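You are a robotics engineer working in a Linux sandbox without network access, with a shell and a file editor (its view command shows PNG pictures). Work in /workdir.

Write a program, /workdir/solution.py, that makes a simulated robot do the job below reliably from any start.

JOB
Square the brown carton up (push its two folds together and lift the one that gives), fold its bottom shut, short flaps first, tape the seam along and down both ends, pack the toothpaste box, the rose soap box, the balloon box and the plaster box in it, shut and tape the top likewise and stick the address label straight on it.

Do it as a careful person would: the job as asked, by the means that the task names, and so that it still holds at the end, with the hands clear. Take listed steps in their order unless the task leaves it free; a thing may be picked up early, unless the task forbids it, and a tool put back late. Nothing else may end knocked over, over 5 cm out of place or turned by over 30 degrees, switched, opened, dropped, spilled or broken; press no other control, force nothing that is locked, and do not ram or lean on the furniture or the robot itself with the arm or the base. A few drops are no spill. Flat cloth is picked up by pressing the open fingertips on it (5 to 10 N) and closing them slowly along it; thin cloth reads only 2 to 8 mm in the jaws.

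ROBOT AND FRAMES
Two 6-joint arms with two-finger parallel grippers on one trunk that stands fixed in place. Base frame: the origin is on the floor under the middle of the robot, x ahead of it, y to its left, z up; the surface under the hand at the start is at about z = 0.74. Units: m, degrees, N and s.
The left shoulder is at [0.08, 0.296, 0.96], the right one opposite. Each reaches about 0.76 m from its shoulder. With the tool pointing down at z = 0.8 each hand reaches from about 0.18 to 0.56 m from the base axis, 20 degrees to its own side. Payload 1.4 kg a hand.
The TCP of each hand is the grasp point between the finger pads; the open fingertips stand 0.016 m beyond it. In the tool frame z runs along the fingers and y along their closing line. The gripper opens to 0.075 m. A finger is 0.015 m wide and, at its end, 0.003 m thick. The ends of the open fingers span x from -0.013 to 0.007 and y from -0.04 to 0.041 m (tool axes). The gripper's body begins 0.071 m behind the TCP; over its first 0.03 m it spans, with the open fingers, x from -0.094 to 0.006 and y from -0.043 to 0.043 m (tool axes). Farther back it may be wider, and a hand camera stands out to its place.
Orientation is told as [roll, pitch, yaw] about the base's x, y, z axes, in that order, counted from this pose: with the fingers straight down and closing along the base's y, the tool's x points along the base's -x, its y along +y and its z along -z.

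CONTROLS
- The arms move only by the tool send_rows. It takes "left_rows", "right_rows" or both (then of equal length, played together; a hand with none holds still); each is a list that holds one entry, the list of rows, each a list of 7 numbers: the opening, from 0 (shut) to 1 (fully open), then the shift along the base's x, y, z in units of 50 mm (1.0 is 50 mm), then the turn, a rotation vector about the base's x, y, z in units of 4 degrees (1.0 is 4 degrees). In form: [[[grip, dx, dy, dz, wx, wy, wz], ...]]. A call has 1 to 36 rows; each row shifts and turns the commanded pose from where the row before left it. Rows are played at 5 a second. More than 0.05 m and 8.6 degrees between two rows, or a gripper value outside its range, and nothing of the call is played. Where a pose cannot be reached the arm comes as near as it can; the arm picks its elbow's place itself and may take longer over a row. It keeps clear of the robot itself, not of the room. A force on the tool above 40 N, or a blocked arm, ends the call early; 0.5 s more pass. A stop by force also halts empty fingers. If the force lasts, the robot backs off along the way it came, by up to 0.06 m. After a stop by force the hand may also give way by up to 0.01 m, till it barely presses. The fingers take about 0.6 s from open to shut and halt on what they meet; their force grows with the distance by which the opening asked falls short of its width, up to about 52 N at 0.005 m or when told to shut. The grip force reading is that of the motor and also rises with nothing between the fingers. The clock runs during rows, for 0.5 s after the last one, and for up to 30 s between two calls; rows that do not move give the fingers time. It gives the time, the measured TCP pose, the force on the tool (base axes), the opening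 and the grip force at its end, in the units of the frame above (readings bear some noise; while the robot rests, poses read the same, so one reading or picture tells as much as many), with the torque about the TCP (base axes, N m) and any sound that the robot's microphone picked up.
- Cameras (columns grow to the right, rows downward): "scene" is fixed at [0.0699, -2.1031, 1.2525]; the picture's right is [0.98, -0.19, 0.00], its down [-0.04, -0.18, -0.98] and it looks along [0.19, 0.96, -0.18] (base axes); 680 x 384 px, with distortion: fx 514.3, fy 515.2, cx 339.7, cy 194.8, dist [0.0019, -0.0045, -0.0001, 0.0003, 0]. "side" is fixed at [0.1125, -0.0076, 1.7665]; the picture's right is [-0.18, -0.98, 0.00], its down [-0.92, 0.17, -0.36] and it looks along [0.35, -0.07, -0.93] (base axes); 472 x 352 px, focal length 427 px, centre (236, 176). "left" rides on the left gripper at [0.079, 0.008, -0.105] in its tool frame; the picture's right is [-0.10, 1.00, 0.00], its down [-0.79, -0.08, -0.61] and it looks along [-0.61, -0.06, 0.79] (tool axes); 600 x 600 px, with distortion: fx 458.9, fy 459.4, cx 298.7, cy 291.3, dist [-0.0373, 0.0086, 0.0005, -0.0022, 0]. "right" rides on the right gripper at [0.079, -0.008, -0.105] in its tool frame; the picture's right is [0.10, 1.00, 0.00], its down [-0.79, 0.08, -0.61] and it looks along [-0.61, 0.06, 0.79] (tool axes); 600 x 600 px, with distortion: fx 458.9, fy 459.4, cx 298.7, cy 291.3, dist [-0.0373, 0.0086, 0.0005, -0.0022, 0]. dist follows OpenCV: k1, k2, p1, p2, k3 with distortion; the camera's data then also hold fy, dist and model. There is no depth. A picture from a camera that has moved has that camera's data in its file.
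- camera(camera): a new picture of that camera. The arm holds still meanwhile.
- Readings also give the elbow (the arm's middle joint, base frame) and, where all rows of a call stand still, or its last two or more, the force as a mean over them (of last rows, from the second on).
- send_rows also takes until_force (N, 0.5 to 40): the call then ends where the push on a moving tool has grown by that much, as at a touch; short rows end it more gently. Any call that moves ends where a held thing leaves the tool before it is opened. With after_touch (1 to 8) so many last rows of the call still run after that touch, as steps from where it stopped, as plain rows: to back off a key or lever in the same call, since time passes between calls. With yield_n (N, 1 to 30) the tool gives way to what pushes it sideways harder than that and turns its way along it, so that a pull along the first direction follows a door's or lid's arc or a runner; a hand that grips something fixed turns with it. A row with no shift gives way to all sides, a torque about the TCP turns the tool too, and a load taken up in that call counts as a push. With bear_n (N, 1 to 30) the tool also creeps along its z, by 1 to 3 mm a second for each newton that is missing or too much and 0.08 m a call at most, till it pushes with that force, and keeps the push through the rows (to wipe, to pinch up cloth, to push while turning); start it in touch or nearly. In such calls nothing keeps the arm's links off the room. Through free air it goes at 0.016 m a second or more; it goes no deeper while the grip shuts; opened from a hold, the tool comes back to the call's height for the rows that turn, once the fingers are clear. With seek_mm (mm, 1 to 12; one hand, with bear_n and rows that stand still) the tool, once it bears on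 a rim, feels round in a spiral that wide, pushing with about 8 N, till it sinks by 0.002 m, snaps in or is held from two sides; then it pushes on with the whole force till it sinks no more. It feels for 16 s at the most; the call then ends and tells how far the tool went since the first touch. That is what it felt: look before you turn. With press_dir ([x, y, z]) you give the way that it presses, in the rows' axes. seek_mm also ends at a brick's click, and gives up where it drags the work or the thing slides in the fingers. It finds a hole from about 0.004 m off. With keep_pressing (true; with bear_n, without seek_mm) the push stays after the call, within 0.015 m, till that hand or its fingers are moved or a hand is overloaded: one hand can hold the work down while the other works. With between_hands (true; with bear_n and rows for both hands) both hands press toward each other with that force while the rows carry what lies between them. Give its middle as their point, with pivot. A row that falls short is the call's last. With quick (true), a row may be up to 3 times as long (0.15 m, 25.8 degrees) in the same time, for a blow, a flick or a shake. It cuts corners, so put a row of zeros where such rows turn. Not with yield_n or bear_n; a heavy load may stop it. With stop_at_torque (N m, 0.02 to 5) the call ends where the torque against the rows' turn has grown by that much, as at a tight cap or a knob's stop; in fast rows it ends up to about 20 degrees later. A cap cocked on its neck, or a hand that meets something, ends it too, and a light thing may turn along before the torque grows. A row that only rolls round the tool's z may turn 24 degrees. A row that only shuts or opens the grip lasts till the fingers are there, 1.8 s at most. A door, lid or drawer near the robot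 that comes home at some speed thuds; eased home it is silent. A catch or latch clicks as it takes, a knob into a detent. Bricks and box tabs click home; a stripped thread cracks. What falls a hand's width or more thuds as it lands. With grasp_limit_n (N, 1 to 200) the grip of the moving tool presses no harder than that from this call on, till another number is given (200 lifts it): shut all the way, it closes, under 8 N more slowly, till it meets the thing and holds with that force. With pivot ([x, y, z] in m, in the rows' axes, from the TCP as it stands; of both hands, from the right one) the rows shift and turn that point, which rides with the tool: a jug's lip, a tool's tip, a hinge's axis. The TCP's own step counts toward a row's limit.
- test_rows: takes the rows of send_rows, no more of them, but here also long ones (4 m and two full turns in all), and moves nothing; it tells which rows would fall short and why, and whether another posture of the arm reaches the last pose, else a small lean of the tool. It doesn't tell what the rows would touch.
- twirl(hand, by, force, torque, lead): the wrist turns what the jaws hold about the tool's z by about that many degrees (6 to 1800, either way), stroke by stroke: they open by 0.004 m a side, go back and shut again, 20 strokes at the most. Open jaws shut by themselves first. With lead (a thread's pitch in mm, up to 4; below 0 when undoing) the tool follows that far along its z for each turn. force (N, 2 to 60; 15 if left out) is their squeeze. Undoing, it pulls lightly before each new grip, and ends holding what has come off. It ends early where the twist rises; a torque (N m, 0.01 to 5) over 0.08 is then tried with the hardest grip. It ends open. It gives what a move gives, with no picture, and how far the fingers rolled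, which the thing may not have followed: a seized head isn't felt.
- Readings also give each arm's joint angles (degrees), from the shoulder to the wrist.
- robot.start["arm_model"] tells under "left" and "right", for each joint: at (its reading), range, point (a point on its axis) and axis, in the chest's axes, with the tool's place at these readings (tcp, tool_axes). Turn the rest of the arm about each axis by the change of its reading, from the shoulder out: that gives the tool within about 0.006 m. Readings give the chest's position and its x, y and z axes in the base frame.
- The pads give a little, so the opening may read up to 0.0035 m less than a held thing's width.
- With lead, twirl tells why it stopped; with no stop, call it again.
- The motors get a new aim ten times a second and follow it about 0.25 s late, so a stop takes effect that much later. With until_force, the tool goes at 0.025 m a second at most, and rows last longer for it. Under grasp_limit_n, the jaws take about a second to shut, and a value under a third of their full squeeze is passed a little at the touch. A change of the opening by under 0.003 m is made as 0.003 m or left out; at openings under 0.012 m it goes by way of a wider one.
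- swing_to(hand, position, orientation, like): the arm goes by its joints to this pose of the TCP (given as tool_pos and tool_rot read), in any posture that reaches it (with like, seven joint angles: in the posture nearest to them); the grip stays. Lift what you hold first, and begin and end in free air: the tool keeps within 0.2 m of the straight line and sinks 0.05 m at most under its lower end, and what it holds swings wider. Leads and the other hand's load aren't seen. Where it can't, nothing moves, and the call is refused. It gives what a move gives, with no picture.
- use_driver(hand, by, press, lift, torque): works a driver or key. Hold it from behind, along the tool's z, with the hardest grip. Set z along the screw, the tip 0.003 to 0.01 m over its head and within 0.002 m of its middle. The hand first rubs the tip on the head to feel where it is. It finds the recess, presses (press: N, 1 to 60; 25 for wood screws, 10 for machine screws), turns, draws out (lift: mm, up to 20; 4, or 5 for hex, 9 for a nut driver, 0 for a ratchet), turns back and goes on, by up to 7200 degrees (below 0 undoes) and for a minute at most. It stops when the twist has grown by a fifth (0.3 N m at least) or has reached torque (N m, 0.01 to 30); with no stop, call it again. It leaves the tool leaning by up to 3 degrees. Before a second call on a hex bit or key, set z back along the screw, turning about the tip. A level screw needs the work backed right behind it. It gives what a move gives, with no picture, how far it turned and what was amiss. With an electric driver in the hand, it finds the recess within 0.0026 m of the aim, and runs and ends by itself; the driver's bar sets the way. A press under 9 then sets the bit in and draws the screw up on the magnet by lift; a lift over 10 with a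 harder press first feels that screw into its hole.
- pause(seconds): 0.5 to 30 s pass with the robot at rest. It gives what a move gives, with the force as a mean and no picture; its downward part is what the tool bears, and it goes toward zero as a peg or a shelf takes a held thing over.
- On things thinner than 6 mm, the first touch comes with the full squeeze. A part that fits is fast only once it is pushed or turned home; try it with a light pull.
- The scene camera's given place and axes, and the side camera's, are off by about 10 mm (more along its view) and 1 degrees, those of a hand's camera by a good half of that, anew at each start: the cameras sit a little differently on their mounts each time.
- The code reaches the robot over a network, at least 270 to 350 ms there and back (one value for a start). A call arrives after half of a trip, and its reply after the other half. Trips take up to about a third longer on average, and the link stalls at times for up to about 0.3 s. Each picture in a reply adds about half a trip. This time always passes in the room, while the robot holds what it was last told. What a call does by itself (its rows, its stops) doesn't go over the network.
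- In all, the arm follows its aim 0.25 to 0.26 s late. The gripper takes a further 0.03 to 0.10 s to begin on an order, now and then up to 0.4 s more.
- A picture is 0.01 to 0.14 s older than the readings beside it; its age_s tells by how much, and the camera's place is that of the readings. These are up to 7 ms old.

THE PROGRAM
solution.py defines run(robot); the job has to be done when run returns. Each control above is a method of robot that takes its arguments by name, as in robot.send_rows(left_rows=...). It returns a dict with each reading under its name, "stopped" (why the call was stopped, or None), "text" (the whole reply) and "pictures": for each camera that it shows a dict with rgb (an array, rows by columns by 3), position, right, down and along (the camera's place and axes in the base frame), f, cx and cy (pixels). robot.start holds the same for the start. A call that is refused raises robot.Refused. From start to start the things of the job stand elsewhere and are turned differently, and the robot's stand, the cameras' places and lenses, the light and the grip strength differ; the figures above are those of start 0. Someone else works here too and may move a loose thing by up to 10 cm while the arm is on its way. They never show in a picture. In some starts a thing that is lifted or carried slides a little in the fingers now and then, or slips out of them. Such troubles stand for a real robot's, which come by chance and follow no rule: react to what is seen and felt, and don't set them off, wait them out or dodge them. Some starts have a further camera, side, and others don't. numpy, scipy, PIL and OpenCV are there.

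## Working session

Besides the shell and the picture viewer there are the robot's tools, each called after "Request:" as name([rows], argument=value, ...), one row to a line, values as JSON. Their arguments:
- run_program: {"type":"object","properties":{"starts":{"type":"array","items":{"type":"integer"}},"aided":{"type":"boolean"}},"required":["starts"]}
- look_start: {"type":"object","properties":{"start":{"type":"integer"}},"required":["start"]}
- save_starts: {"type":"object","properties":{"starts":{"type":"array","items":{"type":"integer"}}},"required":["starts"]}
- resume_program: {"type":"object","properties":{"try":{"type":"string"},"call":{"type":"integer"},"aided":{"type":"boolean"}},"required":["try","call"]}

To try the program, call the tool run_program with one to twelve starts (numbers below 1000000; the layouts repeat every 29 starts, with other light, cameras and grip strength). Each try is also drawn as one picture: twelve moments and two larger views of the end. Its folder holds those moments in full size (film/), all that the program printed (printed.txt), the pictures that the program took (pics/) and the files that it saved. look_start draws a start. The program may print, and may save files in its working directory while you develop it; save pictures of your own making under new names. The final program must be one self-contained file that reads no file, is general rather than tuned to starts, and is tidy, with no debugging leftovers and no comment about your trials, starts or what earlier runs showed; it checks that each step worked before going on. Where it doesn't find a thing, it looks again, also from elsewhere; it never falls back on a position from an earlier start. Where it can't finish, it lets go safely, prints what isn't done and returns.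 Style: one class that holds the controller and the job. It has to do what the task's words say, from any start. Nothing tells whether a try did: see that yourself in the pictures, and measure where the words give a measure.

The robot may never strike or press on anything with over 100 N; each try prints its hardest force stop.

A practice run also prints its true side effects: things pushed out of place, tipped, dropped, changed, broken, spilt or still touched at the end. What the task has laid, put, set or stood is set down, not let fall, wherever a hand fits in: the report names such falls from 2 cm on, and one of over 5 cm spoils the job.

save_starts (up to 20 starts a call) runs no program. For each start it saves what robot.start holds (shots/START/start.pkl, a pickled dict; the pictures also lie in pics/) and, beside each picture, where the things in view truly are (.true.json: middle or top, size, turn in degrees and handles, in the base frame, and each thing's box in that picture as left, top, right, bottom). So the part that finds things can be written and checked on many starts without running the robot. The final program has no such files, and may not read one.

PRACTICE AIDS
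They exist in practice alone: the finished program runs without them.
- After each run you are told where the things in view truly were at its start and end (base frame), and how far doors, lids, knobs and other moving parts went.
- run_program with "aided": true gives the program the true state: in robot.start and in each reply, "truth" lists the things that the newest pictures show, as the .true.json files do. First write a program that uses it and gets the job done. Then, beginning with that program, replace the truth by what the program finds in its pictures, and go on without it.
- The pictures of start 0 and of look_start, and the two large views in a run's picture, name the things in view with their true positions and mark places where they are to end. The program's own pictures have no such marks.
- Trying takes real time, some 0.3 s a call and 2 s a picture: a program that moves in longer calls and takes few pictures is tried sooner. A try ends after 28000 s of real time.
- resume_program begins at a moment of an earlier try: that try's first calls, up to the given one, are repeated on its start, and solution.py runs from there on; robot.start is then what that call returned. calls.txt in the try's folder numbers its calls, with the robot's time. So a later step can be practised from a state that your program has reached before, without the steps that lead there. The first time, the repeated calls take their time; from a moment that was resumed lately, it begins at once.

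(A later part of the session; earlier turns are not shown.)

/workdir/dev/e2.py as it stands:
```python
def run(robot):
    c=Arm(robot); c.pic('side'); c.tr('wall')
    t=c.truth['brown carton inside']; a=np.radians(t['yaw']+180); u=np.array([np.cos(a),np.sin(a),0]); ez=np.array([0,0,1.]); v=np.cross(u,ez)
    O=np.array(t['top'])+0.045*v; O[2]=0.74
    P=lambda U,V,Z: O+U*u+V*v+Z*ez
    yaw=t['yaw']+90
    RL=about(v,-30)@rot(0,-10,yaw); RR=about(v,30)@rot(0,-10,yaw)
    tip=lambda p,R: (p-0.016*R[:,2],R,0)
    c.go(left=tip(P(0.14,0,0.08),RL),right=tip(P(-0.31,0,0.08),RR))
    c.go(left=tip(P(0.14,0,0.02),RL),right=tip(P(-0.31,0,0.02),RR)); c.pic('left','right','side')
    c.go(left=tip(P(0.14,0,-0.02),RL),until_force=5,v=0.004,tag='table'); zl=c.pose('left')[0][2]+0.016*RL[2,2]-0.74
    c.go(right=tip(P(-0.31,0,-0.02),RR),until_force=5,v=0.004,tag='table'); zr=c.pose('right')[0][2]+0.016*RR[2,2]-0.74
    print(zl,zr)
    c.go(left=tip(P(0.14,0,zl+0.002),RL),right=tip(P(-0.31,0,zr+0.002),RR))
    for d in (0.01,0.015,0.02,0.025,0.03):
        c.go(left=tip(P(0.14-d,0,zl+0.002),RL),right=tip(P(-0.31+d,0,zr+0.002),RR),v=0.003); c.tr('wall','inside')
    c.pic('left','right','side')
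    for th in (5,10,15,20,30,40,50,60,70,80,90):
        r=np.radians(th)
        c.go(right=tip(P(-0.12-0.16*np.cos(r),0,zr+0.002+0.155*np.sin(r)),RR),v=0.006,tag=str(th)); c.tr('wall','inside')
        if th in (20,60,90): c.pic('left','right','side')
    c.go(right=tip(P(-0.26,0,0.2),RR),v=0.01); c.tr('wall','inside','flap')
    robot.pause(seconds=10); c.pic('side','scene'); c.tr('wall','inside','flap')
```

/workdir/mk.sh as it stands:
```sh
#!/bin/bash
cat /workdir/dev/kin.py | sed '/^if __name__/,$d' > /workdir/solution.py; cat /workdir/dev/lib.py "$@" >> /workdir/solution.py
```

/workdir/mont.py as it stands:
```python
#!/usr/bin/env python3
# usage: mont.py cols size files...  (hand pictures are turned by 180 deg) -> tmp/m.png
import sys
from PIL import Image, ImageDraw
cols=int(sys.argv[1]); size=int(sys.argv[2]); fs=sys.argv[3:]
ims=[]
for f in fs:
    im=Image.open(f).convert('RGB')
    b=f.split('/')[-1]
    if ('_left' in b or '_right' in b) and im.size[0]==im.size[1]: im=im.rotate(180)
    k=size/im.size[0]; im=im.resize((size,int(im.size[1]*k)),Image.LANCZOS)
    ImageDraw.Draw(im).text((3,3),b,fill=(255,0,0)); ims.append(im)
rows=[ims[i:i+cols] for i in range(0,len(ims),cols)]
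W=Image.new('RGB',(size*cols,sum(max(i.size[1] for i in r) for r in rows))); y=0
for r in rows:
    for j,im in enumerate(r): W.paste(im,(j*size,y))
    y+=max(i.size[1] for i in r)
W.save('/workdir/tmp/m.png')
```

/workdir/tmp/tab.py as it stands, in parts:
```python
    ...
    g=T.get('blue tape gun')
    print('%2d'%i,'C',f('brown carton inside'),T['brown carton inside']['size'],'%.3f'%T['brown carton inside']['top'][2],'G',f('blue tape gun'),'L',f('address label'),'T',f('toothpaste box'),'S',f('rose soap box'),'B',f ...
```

Request:
run_program(starts=[3], aided=true)

```text
start 3: the program ran to its end; ended at 58 s after 41 calls; force stops 0; side effects: none; picture: runs/005_start3/film.png
truly, at the start (base frame, m): toothpaste box middle [0.31, 0.191, 0.756], turned 104.0 degrees; brown carton inside top [0.405, -0.005, 0.828], turned -90.0 degrees; rose soap box middle [0.419, 0.245, 0.755], turned 168.0 degrees; balloon box middle [0.351, 0.367, 0.758], turned 138.0 degrees; plaster box middle [0.335, -0.37, 0.753], turned -93.0 degrees; address label middle [0.535, 0.24, 0.815], turned -90.0 degrees; blue tape gun middle [0.484, -0.441, 0.769], turned 10.0 degrees; brown carton right bottom flap middle [0.36, -0.21, 0.745], turned to -0.0 degrees (shut 90.0, open 0.0); brown carton back bottom flap middle [0.356, -0.175, 0.752], turned to 0.0 degrees (shut 90.0, open 0.0); brown carton right wall middle [0.45, -0.21, 0.745], turned to 2.0 degrees (shut 90.0, open 0.0); brown carton back wall middle [0.45, -0.175, 0.752], turned to 178.0 degrees (shut 90.0, open 0.0); brown carton right top flap middle [0.54, -0.21, 0.745], turned to -0.0 degrees (shut 90.0, open 0.0); brown carton back top flap middle [0.544, -0.175, 0.752], turned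 to 0.0 degrees (shut 90.0, open 0.0)
truly, at the end (base frame, m): brown carton middle [0.45, 0.004, 0.742], turned -90.0 degrees; toothpaste box middle [0.31, 0.191, 0.756], turned 104.0 degrees; brown carton inside top [0.406, 0.004, 0.828], turned -90.0 degrees; rose soap box middle [0.419, 0.245, 0.755], turned 168.0 degrees; balloon box middle [0.351, 0.367, 0.758], turned 138.0 degrees; plaster box middle [0.335, -0.37, 0.753], turned -93.0 degrees; address label middle [0.535, 0.24, 0.815], turned -90.0 degrees; brown carton left wall middle [0.45, 0.039, 0.749], turned to 2.0 degrees (shut 90.0, open 0.0); brown carton left bottom flap middle [0.36, 0.039, 0.749], turned to 0.0 degrees (shut 90.0, open 0.0); brown carton left top flap middle [0.54, 0.039, 0.749], turned to 0.0 degrees (shut 90.0, open 0.0); brown carton front bottom flap middle [0.356, 0.004, 0.742], turned to 0.0 degrees (shut 90.0, open 0.0); brown carton front top flap middle [0.544, 0.003, 0.742], turned to 0.0 degrees (shut 90.0, open 0.0); label feeder middle [0.561, 0.24, 0.777], turned -90.0 degrees; brown carton right wall middle [0.45, -0.202, 0.745], turned to 2.0 degrees (shut 90.0, open 0.0); brown carton back wall middle [0.45, -0.166, 0.752], turned to 178.0 degrees (shut 90.0, open 0.0); brown carton right bottom flap middle [0.36, -0.201, 0.745], turned to -0.0 degrees (shut 90.0, open 0.0)
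truly, parts that move: brown carton right bottom flap turns from 90 (shut) to 0 (open) degrees: -0 at the start, -0 to -0 on the way, -0 at the end; brown carton back bottom flap turns from 90 (shut) to 0 (open) degrees: 0 at the start, 0 to 0 on the way, 0 at the end; brown carton right wall turns from 90 (shut) to 0 (open) degrees: 2 at the start, 2 to 2 on the way, 2 at the end; brown carton back wall turns from 90 (shut) to 0 (open) degrees: 178 at the start, 178 to 178 on the way, 178 at the end; brown carton right top flap turns from 90 (shut) to 0 (open) degrees: -0 at the start, -0 to -0 on the way, -0 at the end; brown carton back top flap turns from 90 (shut) to 0 (open) degrees: 0 at the start, 0 to 0 on the way, 0 at the end; brown carton left wall turns from 90 (shut) to 0 (open) degrees: 2 at the start, 2 to 2 on the way, 2 at the end; brown carton left bottom flap turns from 90 (shut) to 0 (open) degrees: 0 at the start, 0 to 0 on the way, 0 at the end
k wall:178
22.7 10 r at [ 0.4474 -0.2923  0.783 ] [30 -9 -5] err [ 0.2 -1.9 -2.1] F [0.2, -0.1, -0.5] w 0.0
   T C inside:[0.406, 0.004, 0.828] y-90.0 tNone | C left wall:2 | C right wall:2 | C back wall:178
24.2 15 r at [ 0.4477 -0.2887  0.7963] [30 -9 -5] err [ 0.5 -1.3 -2. ] F [0.8, -0.1, -0.3] w 0.0
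   T C inside:[0.406, 0.004, 0.828] y-90.0 tNone | C left wall:2 | C right wall:2 | C back wall:178
25.6 20 r at [ 0.4482 -0.2863  0.8095] [30 -9 -5] err [ 1.  -3.1 -1.7] F [0.6, 0.7, -1.8] w 0.0
   T C inside:[0.406, 0.004, 0.828] y-90.0 tNone | C left wall:2 | C right wall:2 | C back wall:178
28.9 30 r at [ 0.4474 -0.2724  0.835 ] [30 -9 -5] err [ 0.2 -1.  -0.7] F [1.5, -0.4, -1.3] w 0.0
   T C inside:[0.406, 0.004, 0.828] y-90.0 tNone | C left wall:2 | C right wall:2 | C back wall:178
30.7 40 r at [ 0.4474 -0.255   0.8566] [30 -9 -5] err [ 0.2  0.4 -1.2] F [0.7, 0.5, -0.6] w 0.0
   T C inside:[0.406, 0.004, 0.828] y-90.0 tNone | C left wall:2 | C right wall:2 | C back wall:178
32.6 50 r at [ 0.4482 -0.2359  0.8757] [30 -9 -5] err [ 1.  -0.2 -1.2] F [2.5, -0.9, -0.5] w 0.0
   T C inside:[0.406, 0.004, 0.828] y-90.0 tNone | C left wall:2 | C right wall:2 | C back wall:178
34.4 60 r at [ 0.4482 -0.2139  0.8899] [30 -9 -5] err [ 1.  -1.  -2.5] F [0.0, 0.3, -1.5] w 0.0
   T C inside:[0.406, 0.004, 0.828] y-90.0 tNone | C left wall:2 | C right wall:2 | C back wall:178
37.6 70 r at [ 0.4473 -0.1878  0.9013] [30 -9 -5] err [ 0.1 -0.2 -2.6] F [-0.8, 0.4, -0.7] w 0.0
   T C inside:[0.406, 0.004, 0.828] y-90.0 tNone | C left wall:2 | C back wall:178 | C right wall:2
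39.5 80 r at [ 0.4464 -0.1602  0.9107] [30 -9 -5] err [-0.8  0.5 -0.1] F [-1.6, -0.9, -1.3] w 0.0
   T C inside:[0.406, 0.004, 0.828] y-90.0 tNone | C left wall:2 | C back wall:178 | C right wall:2
41.3 90 r at [ 0.4468 -0.1339  0.9131] [30 -9 -5] err [-0.4 -1.  -0.1] F [-1.2, -0.7, -0.1] w 0.0
   T C inside:[0.406, 0.004, 0.828] y-90.0 tNone | C left wall:2 | C back wall:178 | C right wall:2
46.5  r at [ 0.4459 -0.2723  0.9534] [30 -9 -5] err [-1.3  0.6 -0.2] F [-2.4, 0.7, 0.1] w 0.0
   T C inside:[0.406, 0.004, 0.828] y-90.0 tNone | C left wall:2 | C left bottom flap:0 | C left top flap:0 | C front bottom flap:0 | C front top flap:0 | C right wall:2 | C back wall:178 | C right bottom flap:-0
   T C inside:[0.406, 0.004, 0.828] y-90.0 tNone | C left wall:2 | C left bottom flap:0 | C left top flap:0 | C front bottom flap:0 | C front top flap:0 | C right wall:2 | C back wall:178 | C right bottom flap:-0
```

```bash
cd /workdir; R=runs/005_start3; head -32 $R/printed.txt | cut -c1-170; ls $R/pics/*.png | xargs -n1 basename | tr '\n' ' '; ./mont.py 3 500 $(ls $R/pics/0*_left.png | sed -n 2,4p) $(ls $R/pics/0*_right.png | sed -n 2,4p)
```

```text
   T C right wall:2 | C back wall:178
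4.2  l at [0.4493 0.1444 0.8339] [-30  -9   5] err [2.1 1.5 0.3] F [-1.5, 0.2, 0.0] w 0.0
4.2  r at [ 0.4457 -0.323   0.8346] [30 -8 -5] err [-1.5 -0.1  1. ] F [-2.6, 0.8, 1.5] w 0.0
5.4  l at [0.4478 0.1444 0.7768] [-30  -9   5] err [0.6 1.5 3.2] F [-2.4, 0.6, 6.1] w 0.0
5.4  r at [ 0.4463 -0.3231  0.7752] [30 -9 -5] err [-0.9 -0.2  1.6] F [0.7, -0.8, 1.2] w 0.0
8.2 table l at [0.447  0.1427 0.7778] [-31  -9   5] err [0. 0. 0.] F [-1.2, 0.6, 1.1] w 0.0
   STOP stopped in row 2 (left hand): the force on the tool changed by as much as was asked; the commanded pose now lies on the row's line, as far along as th
10.5 table r at [ 0.4459 -0.3226  0.7562] [31 -9 -5] err [0. 0. 0.] F [1.0, -0.2, -1.3] w 0.0
   STOP stopped in row 7 (right hand): the force on the tool changed by as much as was asked; the commanded pose now lies on the row's line, as far along as t
0.024154103488761014 0.0025541034887609504
11.8  l at [0.447  0.1425 0.7794] [-30  -9   5] err [-0.2 -0.4 -0.4] F [-2.2, 0.3, 0.8] w 0.0
11.8  r at [ 0.4479 -0.3235  0.7571] [30 -9 -5] err [ 0.7 -0.6 -1.1] F [-0.2, 0.2, -0.4] w 0.0
13.5  l at [0.4463 0.1332 0.7806] [-31  -9   5] err [-0.9  0.3  0.8] F [-0.7, 0.8, 0.6] w 0.0
13.5  r at [ 0.4468 -0.3133  0.7576] [30 -9 -5] err [-0.4 -0.4 -0.6] F [1.9, -1.5, -0.8] w 0.0
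   T C inside:[0.405, -0.005, 0.828] y-90.0 tNone | C right wall:2 | C left wall:2 | C back wall:178
14.7  l at [0.4469 0.1282 0.7807] [-30  -9   5] err [-0.3  0.3  0.9] F [-0.3, 0.7, 0.6] w 0.0
14.7  r at [ 0.4476 -0.3078  0.7582] [30 -9 -5] err [0.4 0.1 0. ] F [1.2, -0.1, -0.8] w 0.0
   T C inside:[0.405, -0.005, 0.828] y-90.0 tNone | C right wall:2 | C left wall:2 | C back wall:178
15.9  l at [0.4468 0.1236 0.7811] [-31  -9   5] err [-0.4  0.7  1.3] F [1.7, -0.3, -0.2] w 0.0
15.9  r at [ 0.4477 -0.3026  0.7582] [30 -9 -5] err [0.5 0.3 0. ] F [-0.5, -1.0, -0.7] w 0.0
   T C inside:[0.405, -0.005, 0.828] y-90.0 tNone | C right wall:2 | C left wall:2 | C back wall:178
17.2  l at [0.4473 0.1189 0.7804] [-31  -9   5] err [0.1 1.  0.6] F [-0.2, 0.6, 1.3] w 0.0
17.2  r at [ 0.4484 -0.2991  0.758 ] [30 -9 -5] err [ 1.2 -1.2 -0.2] F [1.2, -0.7, -0.9] w 0.0
   T C inside:[0.405, -0.003, 0.828] y-90.0 tNone | C right wall:2 | C left wall:2 | C back wall:178
18.4  l at [0.4474 0.1132 0.7807] [-31  -9   5] err [0.2 0.3 0.9] F [-0.1, -0.8, 0.0] w 0.0
18.4  r at [ 0.4478 -0.2941  0.7571] [30 -9 -5] err [ 0.6 -1.2 -1.1] F [0.9, -0.5, -0.7] w 0.0
   T C inside:[0.406, 0.002, 0.828] y-90.0 tNone | C left wall:2 | C right wall:2 | C back wall:178
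21.2 5 r at [ 0.4472 -0.2946  0.7698] [30 -9 -5] err [-0.  -2.3 -1.9] F [2.2, -1.1, -1.0] w 0.0
   T C inside:[0.406, 0.004, 0.828] y-90.0 tNone | C left wall:2 | C right wall:2 | C back wall:178
22.7 10 r at [ 0.4474 -0.2923  0.783 ] [30 -9 -5] err [ 0.2 -1.9 -2.1] F [0.2, -0.1, -0.5] w 0.0
   T C inside:[0.406, 0.004, 0.828] y-90.0 tNone | C left wall:2 | C right wall:2 | C back wall:178
24.2 15 r at [ 0.4477 -0.2887  0.7963] [30 -9 -5] err [ 0.5 -1.3 -2. ] F [0.8, -0.1, -0.3] w 0.0
000_left.png 000_right.png 000_scene.png 000_side.png 001_side.png 005_left.png 006_right.png 007_side.png 018_left.png 019_right.png 020_side.png 026_left.png 027_right.png 029_side.png 035_left.png 036_right.png 037_side.png 042_left.png 043_right.png 044_side.png 049_side.png 050_scene.png 
```

View /workdir/tmp/m.png

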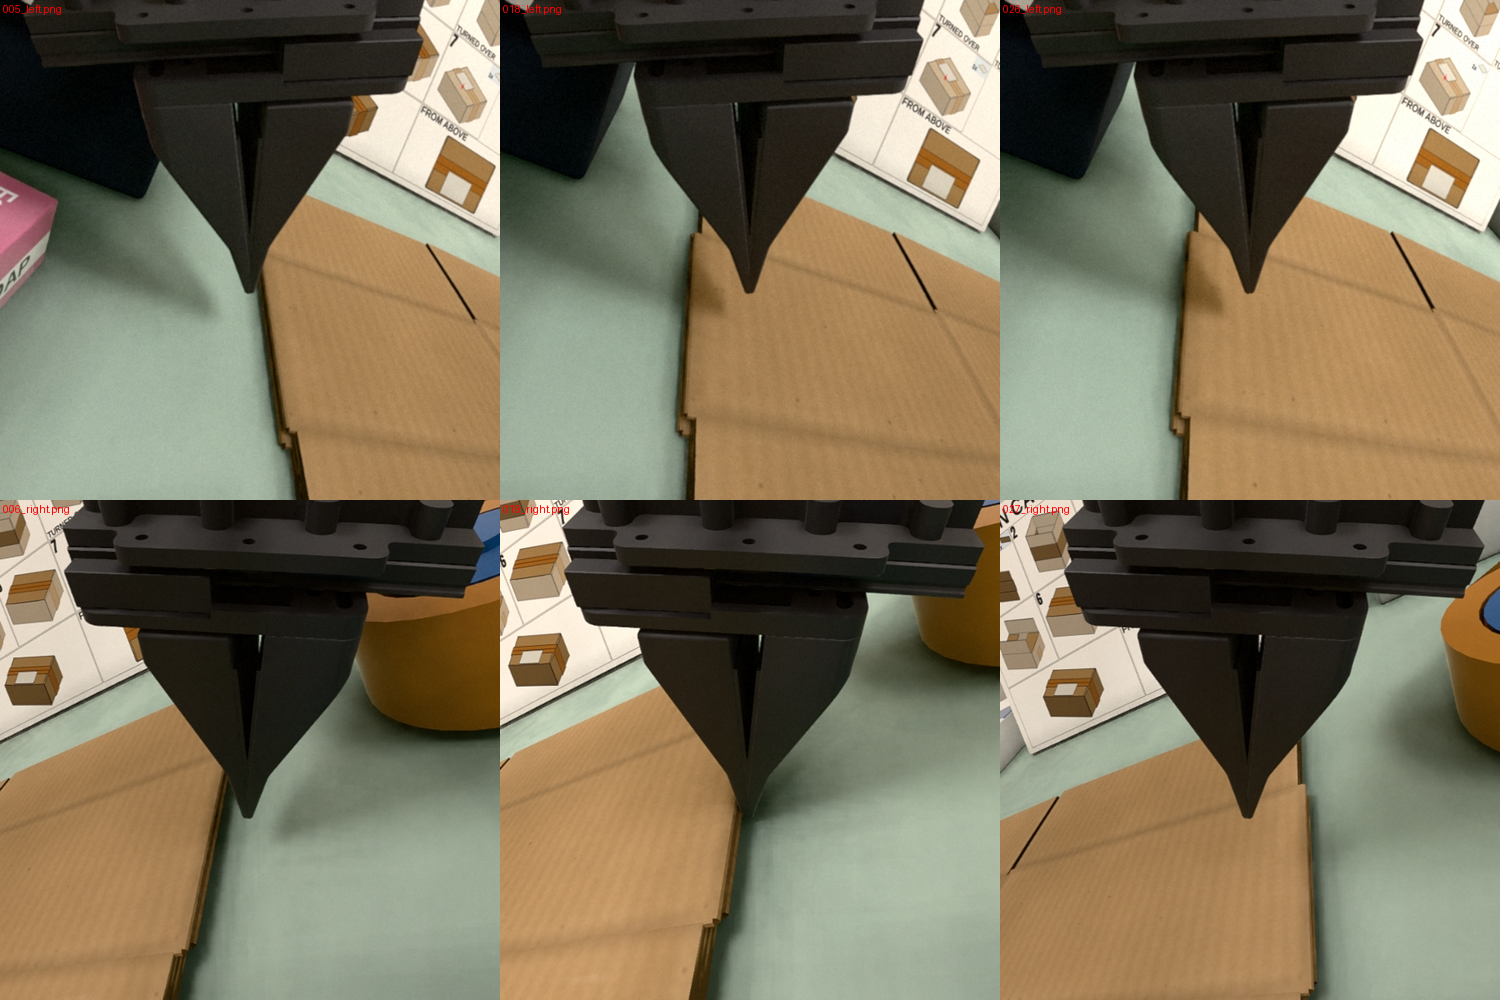

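```bash
cd /workdir; cat > dev/cam.py <<'E'
import json, numpy as np, cv2
from PIL import Image
def load(f):
    d=json.load(open(f.replace('.png','.json'))); d['rgb']=np.array(Image.open(f).convert('RGB')); return d
def proj(c,P):
    Q=(np.asarray(P,float)-c['position'])@np.array([c['right'],c['down'],c['along']]).T
    x=Q[...,0]/Q[...,2]; y=Q[...,1]/Q[...,2]; k1,k2,p1,p2,k3=c.get('dist',[0]*5); r=x*x+y*y; k=1+k1*r+k2*r*r+k3*r**3
    return np.stack([c['f']*(x*k+2*p1*x*y+p2*(r+2*x*x))+c['cx'],c.get('fy',c['f'])*(y*k+p1*(r+2*y*y)+2*p2*x*y)+c['cy']],-1)
def ray(c,uv):
    K=np.array([[c['f'],0,c['cx']],[0,c.get('fy',c['f']),c['cy']],[0,0,1]]); uv=np.array(uv,float)
    n=cv2.undistortPoints(uv.reshape(-1,1,2),K,np.array(c.get('dist',[0]*5),float)).reshape(-1,2)
    return (np.c_[n,np.ones(len(n))]@np.array([c['right'],c['down'],c['along']])).reshape(uv.shape[:-1]+(3,))
def onz(c,uv,z):
    d=ray(c,uv); p=np.array(c['position']); return p+d*((z-p[2])/d[...,2])[...,None]
def ortho(c,O,a,b,ra,rb,res,grid=0.01):
    A,B=np.meshgrid(np.arange(ra[0],ra[1],res),np.arange(rb[0],rb[1],res))
    uv=proj(c,np.array(O)+A[...,None]*np.array(a)+B[...,None]*np.array(b)).astype(np.float32)
    im=cv2.remap(c['rgb'],uv[...,0],uv[...,1],cv2.INTER_CUBIC)
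    if grid:
        o=im.copy()
        for v in np.arange(np.ceil(ra[0]/grid),ra[1]/grid):
            x=int(round((v*grid-ra[0])/res)); cv2.line(o,(x,0),(x,im.shape[0]),(255,0,0) if v%5==0 else (0,200,255),1)
        for v in np.arange(np.ceil(rb[0]/grid),rb[1]/grid):
            y=int(round((v*grid-rb[0])/res)); cv2.line(o,(0,y),(im.shape[1],y),(255,0,0) if v%5==0 else (0,200,255),1)
        im=cv2.addWeighted(im,.7,o,.3,0)
    return im
E
cat > tmp/g.py <<'E'
import sys; sys.path.insert(0,'dev')
from cam import *
R='runs/004_start5/pics/'
ims=[]
for f,y in (('019_left.png',-0.154),('023_left.png',-0.154+0.0),('027_left.png',-0.155-0.044)):
    c=load(R+f); c['rgb']=(255*(c['rgb']/255.)**0.55).astype(np.uint8)
    ims.append(ortho(c,[0.42,y,0.979],[-1,0,0],[0,0,-1],(-0.15,0.12),(-0.30,0.04),0.00045))
Image.fromarray(np.hstack(ims)).save('tmp/m.png')
E
python3 tmp/g.py
```

```text
(no output)
```

View /workdir/tmp/m.png

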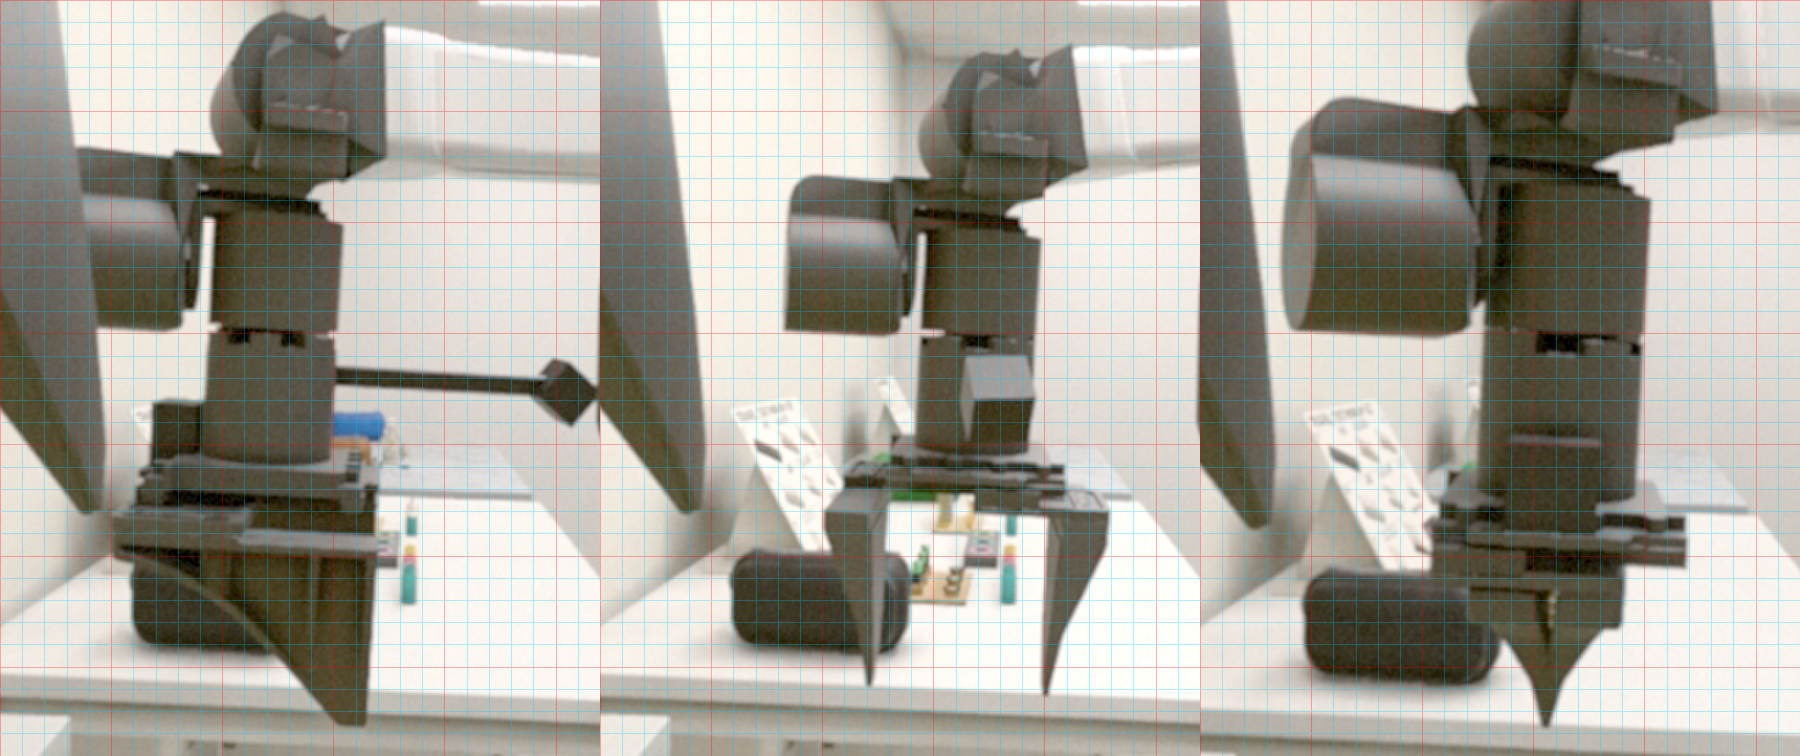

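```bash
cd /workdir
sed -i 's/rot(0,-10,yaw)/rot(0,-28,yaw)/g; s/P(\([-0-9.a-z+*()]*\),0,/P(\1,-0.02,/g' dev/e2.py; sed -i "s/c.tr('wall','inside')/c.tr('right wall','inside')/g; s/c.pic('left','right','side')/c.pic('right','side')/g" dev/e2.py; cat dev/e2.py | tail -16; ./mk.sh dev/e2.py
```

```text
    tip=lambda p,R: (p-0.016*R[:,2],R,0)
    c.go(left=tip(P(0.14,-0.02,0.08),RL),right=tip(P(-0.31,-0.02,0.08),RR))
    c.go(left=tip(P(0.14,-0.02,0.02),RL),right=tip(P(-0.31,-0.02,0.02),RR)); c.pic('right','side')
    c.go(left=tip(P(0.14,-0.02,-0.02),RL),until_force=5,v=0.004,tag='table'); zl=c.pose('left')[0][2]+0.016*RL[2,2]-0.74
    c.go(right=tip(P(-0.31,-0.02,-0.02),RR),until_force=5,v=0.004,tag='table'); zr=c.pose('right')[0][2]+0.016*RR[2,2]-0.74
    print(zl,zr)
    c.go(left=tip(P(0.14,-0.02,zl+0.002),RL),right=tip(P(-0.31,-0.02,zr+0.002),RR))
    for d in (0.01,0.015,0.02,0.025,0.03):
        c.go(left=tip(P(0.14-d,-0.02,zl+0.002),RL),right=tip(P(-0.31+d,-0.02,zr+0.002),RR),v=0.003); c.tr('right wall','inside')
    c.pic('right','side')
    for th in (5,10,15,20,30,40,50,60,70,80,90):
        r=np.radians(th)
        c.go(right=tip(P(-0.12-0.16*np.cos(r),-0.02,zr+0.002+0.155*np.sin(r)),RR),v=0.006,tag=str(th)); c.tr('right wall','inside')
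        if th in (20,60,90): c.pic('right','side')
    c.go(right=tip(P(-0.26,-0.02,0.2),RR),v=0.01); c.tr('wall','inside','flap')
    robot.pause(seconds=10); c.pic('side','scene'); c.tr('wall','inside','flap')
```

Request:
run_program(starts=[3], aided=true)

```text
start 3: the program ran to its end; ended at 61 s after 36 calls; force stops 0; side effects: none; picture: runs/006_start3/film.png
truly, at the start (base frame, m): toothpaste box middle [0.31, 0.191, 0.756], turned 104.0 degrees; brown carton inside top [0.405, -0.005, 0.828], turned -90.0 degrees; rose soap box middle [0.419, 0.245, 0.755], turned 168.0 degrees; balloon box middle [0.351, 0.367, 0.758], turned 138.0 degrees; plaster box middle [0.335, -0.37, 0.753], turned -93.0 degrees; address label middle [0.535, 0.24, 0.815], turned -90.0 degrees; blue tape gun middle [0.484, -0.441, 0.769], turned 10.0 degrees; brown carton right bottom flap middle [0.36, -0.21, 0.745], turned to -0.0 degrees (shut 90.0, open 0.0); brown carton back bottom flap middle [0.356, -0.175, 0.752], turned to 0.0 degrees (shut 90.0, open 0.0); brown carton right wall middle [0.45, -0.21, 0.745], turned to 2.0 degrees (shut 90.0, open 0.0); brown carton back wall middle [0.45, -0.175, 0.752], turned to 178.0 degrees (shut 90.0, open 0.0); brown carton right top flap middle [0.54, -0.21, 0.745], turned to -0.0 degrees (shut 90.0, open 0.0); brown carton back top flap middle [0.544, -0.175, 0.752], turned to 0.0 degrees (shut 90.0, open 0.0)
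truly, at the end (base frame, m): toothpaste box middle [0.31, 0.191, 0.756], turned 104.0 degrees; brown carton inside top [0.433, -0.01, 0.828], turned -79.0 degrees; rose soap box middle [0.419, 0.245, 0.755], turned 168.0 degrees; balloon box middle [0.351, 0.367, 0.758], turned 138.0 degrees; plaster box middle [0.335, -0.37, 0.753], turned -93.0 degrees; address label middle [0.535, 0.24, 0.815], turned -90.0 degrees; brown carton left wall middle [0.471, 0.033, 0.749], turned to 2.0 degrees (shut 90.0, open 0.0); brown carton left bottom flap middle [0.382, 0.017, 0.748], turned to 0.2 degrees (shut 90.0, open 0.0); brown carton front bottom flap middle [0.385, -0.019, 0.742], turned to 0.1 degrees (shut 90.0, open 0.0); brown carton left top flap middle [0.559, 0.049, 0.748], turned to 0.2 degrees (shut 90.0, open 0.0); brown carton front top flap middle [0.569, 0.016, 0.742], turned to 0.1 degrees (shut 90.0, open 0.0); label feeder middle [0.561, 0.24, 0.777], turned -90.0 degrees; brown carton right bottom flap middle [0.426, -0.22, 0.745], turned to 0.0 degrees (shut 90.0, open 0.0); brown carton back bottom flap middle [0.416, -0.186, 0.751], turned to 0.3 degrees (shut 90.0, open 0.0); brown carton right wall middle [0.515, -0.203, 0.745], turned to 2.0 degrees (shut 90.0, open 0.0); brown carton back wall middle [0.508, -0.169, 0.752], turned to 178.0 degrees (shut 90.0, open 0.0)
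truly, parts that move: brown carton right bottom flap turns from 90 (shut) to 0 (open) degrees: -0 at the start, -0 to -0 on the way, 0 at the end; brown carton back bottom flap turns from 90 (shut) to 0 (open) degrees: 0 at the start, 0 to 0.3 on the way, 0.3 at the end; brown carton right wall turns from 90 (shut) to 0 (open) degrees: 2 at the start, 2 to 2 on the way, 2 at the end; brown carton back wall turns from 90 (shut) to 0 (open) degrees: 178 at the start, 178 to 178 on the way, 178 at the end; brown carton right top flap turns from 90 (shut) to 0 (open) degrees: -0 at the start, -0 to -0 on the way, -0 at the end; brown carton back top flap turns from 90 (shut) to 0 (open) degrees: 0 at the start, 0 to 0 on the way, 0 at the end; brown carton left wall turns from 90 (shut) to 0 (open) degrees: 2 at the start, 2 to 2 on the way, 2 at the end; brown carton left bottom flap turns from 90 (shut) to 0 (open) degrees: 0 at the start, 0 to 0.2 on the way, 0.2 at the end
C inside:[0.408, -0.006, 0.832] y-90.0 tNone | C right wall:2
22.2 10 r at [ 0.4257 -0.3009  0.7751] [ 30 -26 -14] err [  3.2 -11.3  -5.5] F [0.2, -4.9, -0.9] w 0.0
   T C inside:[0.408, -0.003, 0.835] y-90.0 tNone | C right wall:2
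23.7 15 r at [ 0.4261 -0.2998  0.7885] [ 29 -26 -14] err [  3.6 -13.2  -5.3] F [0.1, -3.0, 0.0] w 0.0
   T C inside:[0.409, 0.0, 0.839] y-90.0 tNone | C right wall:2
25.1 20 r at [ 0.4271 -0.2983  0.7998] [ 29 -26 -14] err [  4.6 -15.9  -6.9] F [-1.2, -5.0, 0.2] w 0.0
   T C inside:[0.409, 0.003, 0.842] y-90.0 tNone | C right wall:2
27.9 30 r at [ 0.43   -0.2927  0.825 ] [ 26 -27 -13] err [  7.5 -22.1  -6.2] F [1.0, -8.0, 0.2] w 0.0
   T C inside:[0.41, 0.009, 0.849] y-90.0 tNone | C right wall:2
29.8 40 r at [ 0.4353 -0.2839  0.8461] [ 24 -29 -13] err [ 12.8 -29.3  -7.2] F [1.0, -11.0, 1.6] w 0.0
   T C inside:[0.412, 0.018, 0.854] y-89.0 tNone | C right wall:2
31.6 50 r at [ 0.4443 -0.2761  0.8661] [ 21 -31 -13] err [ 21.8 -41.2  -6.3] F [0.8, -16.3, 3.4] w 0.0
   T C inside:[0.414, 0.024, 0.859] y-88.0 tNone | C right wall:2
33.4 60 r at [ 0.4539 -0.2672  0.8833] [ 18 -35 -13] err [ 31.4 -55.1  -4.6] F [0.7, -21.2, 5.6] w 0.0
   T C inside:[0.416, 0.029, 0.863] y-86.0 tNone | C right wall:2
36.3 70 r at [ 0.4677 -0.2553  0.9013] [ 15 -39 -14] err [ 45.2 -68.5   1.9] F [2.2, -24.4, 8.6] w 0.0
   T C inside:[0.419, 0.036, 0.868] y-83.0 tNone | C right wall:2
38.4 80 r at [ 0.4894 -0.2478  0.926 ] [ 12 -46 -16] err [0. 0. 0.] F [0.0, -0.1, 0.2] w 0.0
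   STOP stopped in row 5 (right hand): the arm was blocked (hand on something outside); the commanded pose is now the measured one
   >> stops so far: 1
   T C inside:[0.433, -0.01, 0.829] y-79.0 tNone | C right wall:2
43.9 90 r at [ 0.4171 -0.1264  0.9025] [ 34 -22 -14] err [-5.4  5.7 -6.2] F [0.8, -0.3, 0.4] w 0.0
   >> stops so far: 1
   T C inside:[0.433, -0.01, 0.828] y-79.0 tNone | C right wall:2
48.6  r at [ 0.4152 -0.2657  0.9458] [ 35 -22 -14] err [-7.3  6.4 -6.4] F [-1.1, -0.1, -0.2] w 0.0
   >> stops so far: 1
   T C inside:[0.433, -0.01, 0.828] y-79.0 tNone | C left wall:2 | C left bottom flap:0 | C front bottom flap:0 | C left top flap:0 | C front top flap:0 | C right bottom flap:0 | C back bottom flap:0 | C right wall:2 | C back wall:178
   T C inside:[0.433, -0.01, 0.828] y-79.0 tNone | C left wall:2 | C left bottom flap:0 | C front bottom flap:0 | C left top flap:0 | C front top flap:0 | C right bottom flap:0 | C back bottom flap:0 | C right wall:2 | C back wall:178
```

```bash
cd /workdir; R=runs/006_start3; head -28 $R/printed.txt | cut -c1-150;  ./mont.py 3 500 $(ls $R/pics/0*_right.png | sed -n 3,5p) $(ls $R/pics/0*_side.png | sed -n 4,6p)
```

```text
   T C right wall:2 | C back wall:178
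4.0  l at [0.4237 0.1437 0.8342] [-33 -24  15] err [1.2 1.6 2. ] F [0.8, 0.0, 0.7] w 0.0
4.0  r at [ 0.4229 -0.3234  0.8335] [ 33 -24 -15] err [ 0.4 -1.3  1.3] F [-0.7, 0.1, 1.8] w 0.0
5.2  l at [0.4219 0.1434 0.7747] [-33 -24  15] err [-0.6  1.3  2.5] F [0.5, 0.1, 0.8] w 0.0
5.2  r at [ 0.4219 -0.3223  0.7735] [ 33 -24 -15] err [-0.6 -0.2  1.3] F [0.5, 0.8, 1.5] w 0.0
8.4 table l at [0.4212 0.1427 0.754 ] [-34 -24  15] err [0. 0. 0.] F [0.5, 1.0, -0.2] w 0.0
   STOP stopped in row 7 (left hand): the force on the tool changed by as much as was asked; the commanded pose now lies on the row's line, as far alo
10.7 table r at [ 0.421  -0.321   0.7517] [ 34 -24 -15] err [0. 0. 0.] F [1.6, -1.0, -0.2] w 0.0
   STOP stopped in row 8 (right hand): the force on the tool changed by as much as was asked; the commanded pose now lies on the row's line, as far al
0.0017655192699815858 -0.0005344807300183829
11.8  l at [0.4231 0.1418 0.7555] [-33 -24  15] err [ 0.6 -0.3 -0.5] F [0.6, -1.4, -0.1] w 0.0
11.8  r at [ 0.4229 -0.3225  0.7521] [ 33 -24 -15] err [ 0.4 -0.4 -1.6] F [-0.2, 0.1, 0.1] w 0.0
13.5  l at [0.4225 0.1323 0.7566] [-33 -24  14] err [0.  0.2 0.6] F [-0.8, 0.6, 0.2] w 0.0
13.5  r at [ 0.4223 -0.3137  0.7534] [ 33 -24 -15] err [-0.2 -1.6 -0.3] F [0.2, -0.2, 0.4] w 0.0
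   T C inside:[0.405, -0.005, 0.828] y-90.0 tNone | C right wall:2
14.7  l at [0.4227 0.1271 0.7567] [-33 -24  15] err [0.2 0.  0.7] F [0.1, 0.9, 1.4] w 0.0
14.7  r at [ 0.4233 -0.3089  0.7533] [ 33 -24 -15] err [ 0.8 -1.8 -0.4] F [0.3, 0.0, 0.6] w 0.0
   T C inside:[0.405, -0.005, 0.828] y-90.0 tNone | C right wall:2
15.9  l at [0.422  0.1227 0.756 ] [-33 -24  15] err [-0.5  0.6  0. ] F [0.8, 0.6, 0.3] w 0.0
15.9  r at [ 0.4238 -0.304   0.7528] [ 32 -24 -14] err [ 1.3 -1.9 -0.9] F [0.4, 0.2, -0.4] w 0.0
   T C inside:[0.405, -0.005, 0.828] y-90.0 tNone | C right wall:2
17.2  l at [0.4234 0.1198 0.7558] [-33 -24  15] err [ 0.9  2.7 -0.2] F [-1.2, 2.1, 2.6] w 0.0
17.2  r at [ 0.4246 -0.3016  0.7527] [ 32 -25 -14] err [ 2.1 -4.5 -1. ] F [1.4, -1.8, -1.0] w 0.0
   T C inside:[0.407, -0.006, 0.828] y-90.0 tNone | C right wall:2
18.4  l at [0.4256 0.1175 0.756 ] [-32 -25  15] err [3.1 5.4 0. ] F [0.0, 4.7, 3.4] w 0.0
18.4  r at [ 0.4264 -0.3022  0.7509] [ 30 -25 -14] err [  3.9 -10.1  -2.8] F [-1.4, -4.6, 2.8] w 0.0
   T C inside:[0.408, -0.008, 0.828] y-90.0 tNone | C right wall:2
20.8 5 r at [ 0.426  -0.302   0.7631] [ 30 -25 -14] err [  3.5 -10.5  -4.1] F [-0.1, -5.3, -0.3] w 0.0
```

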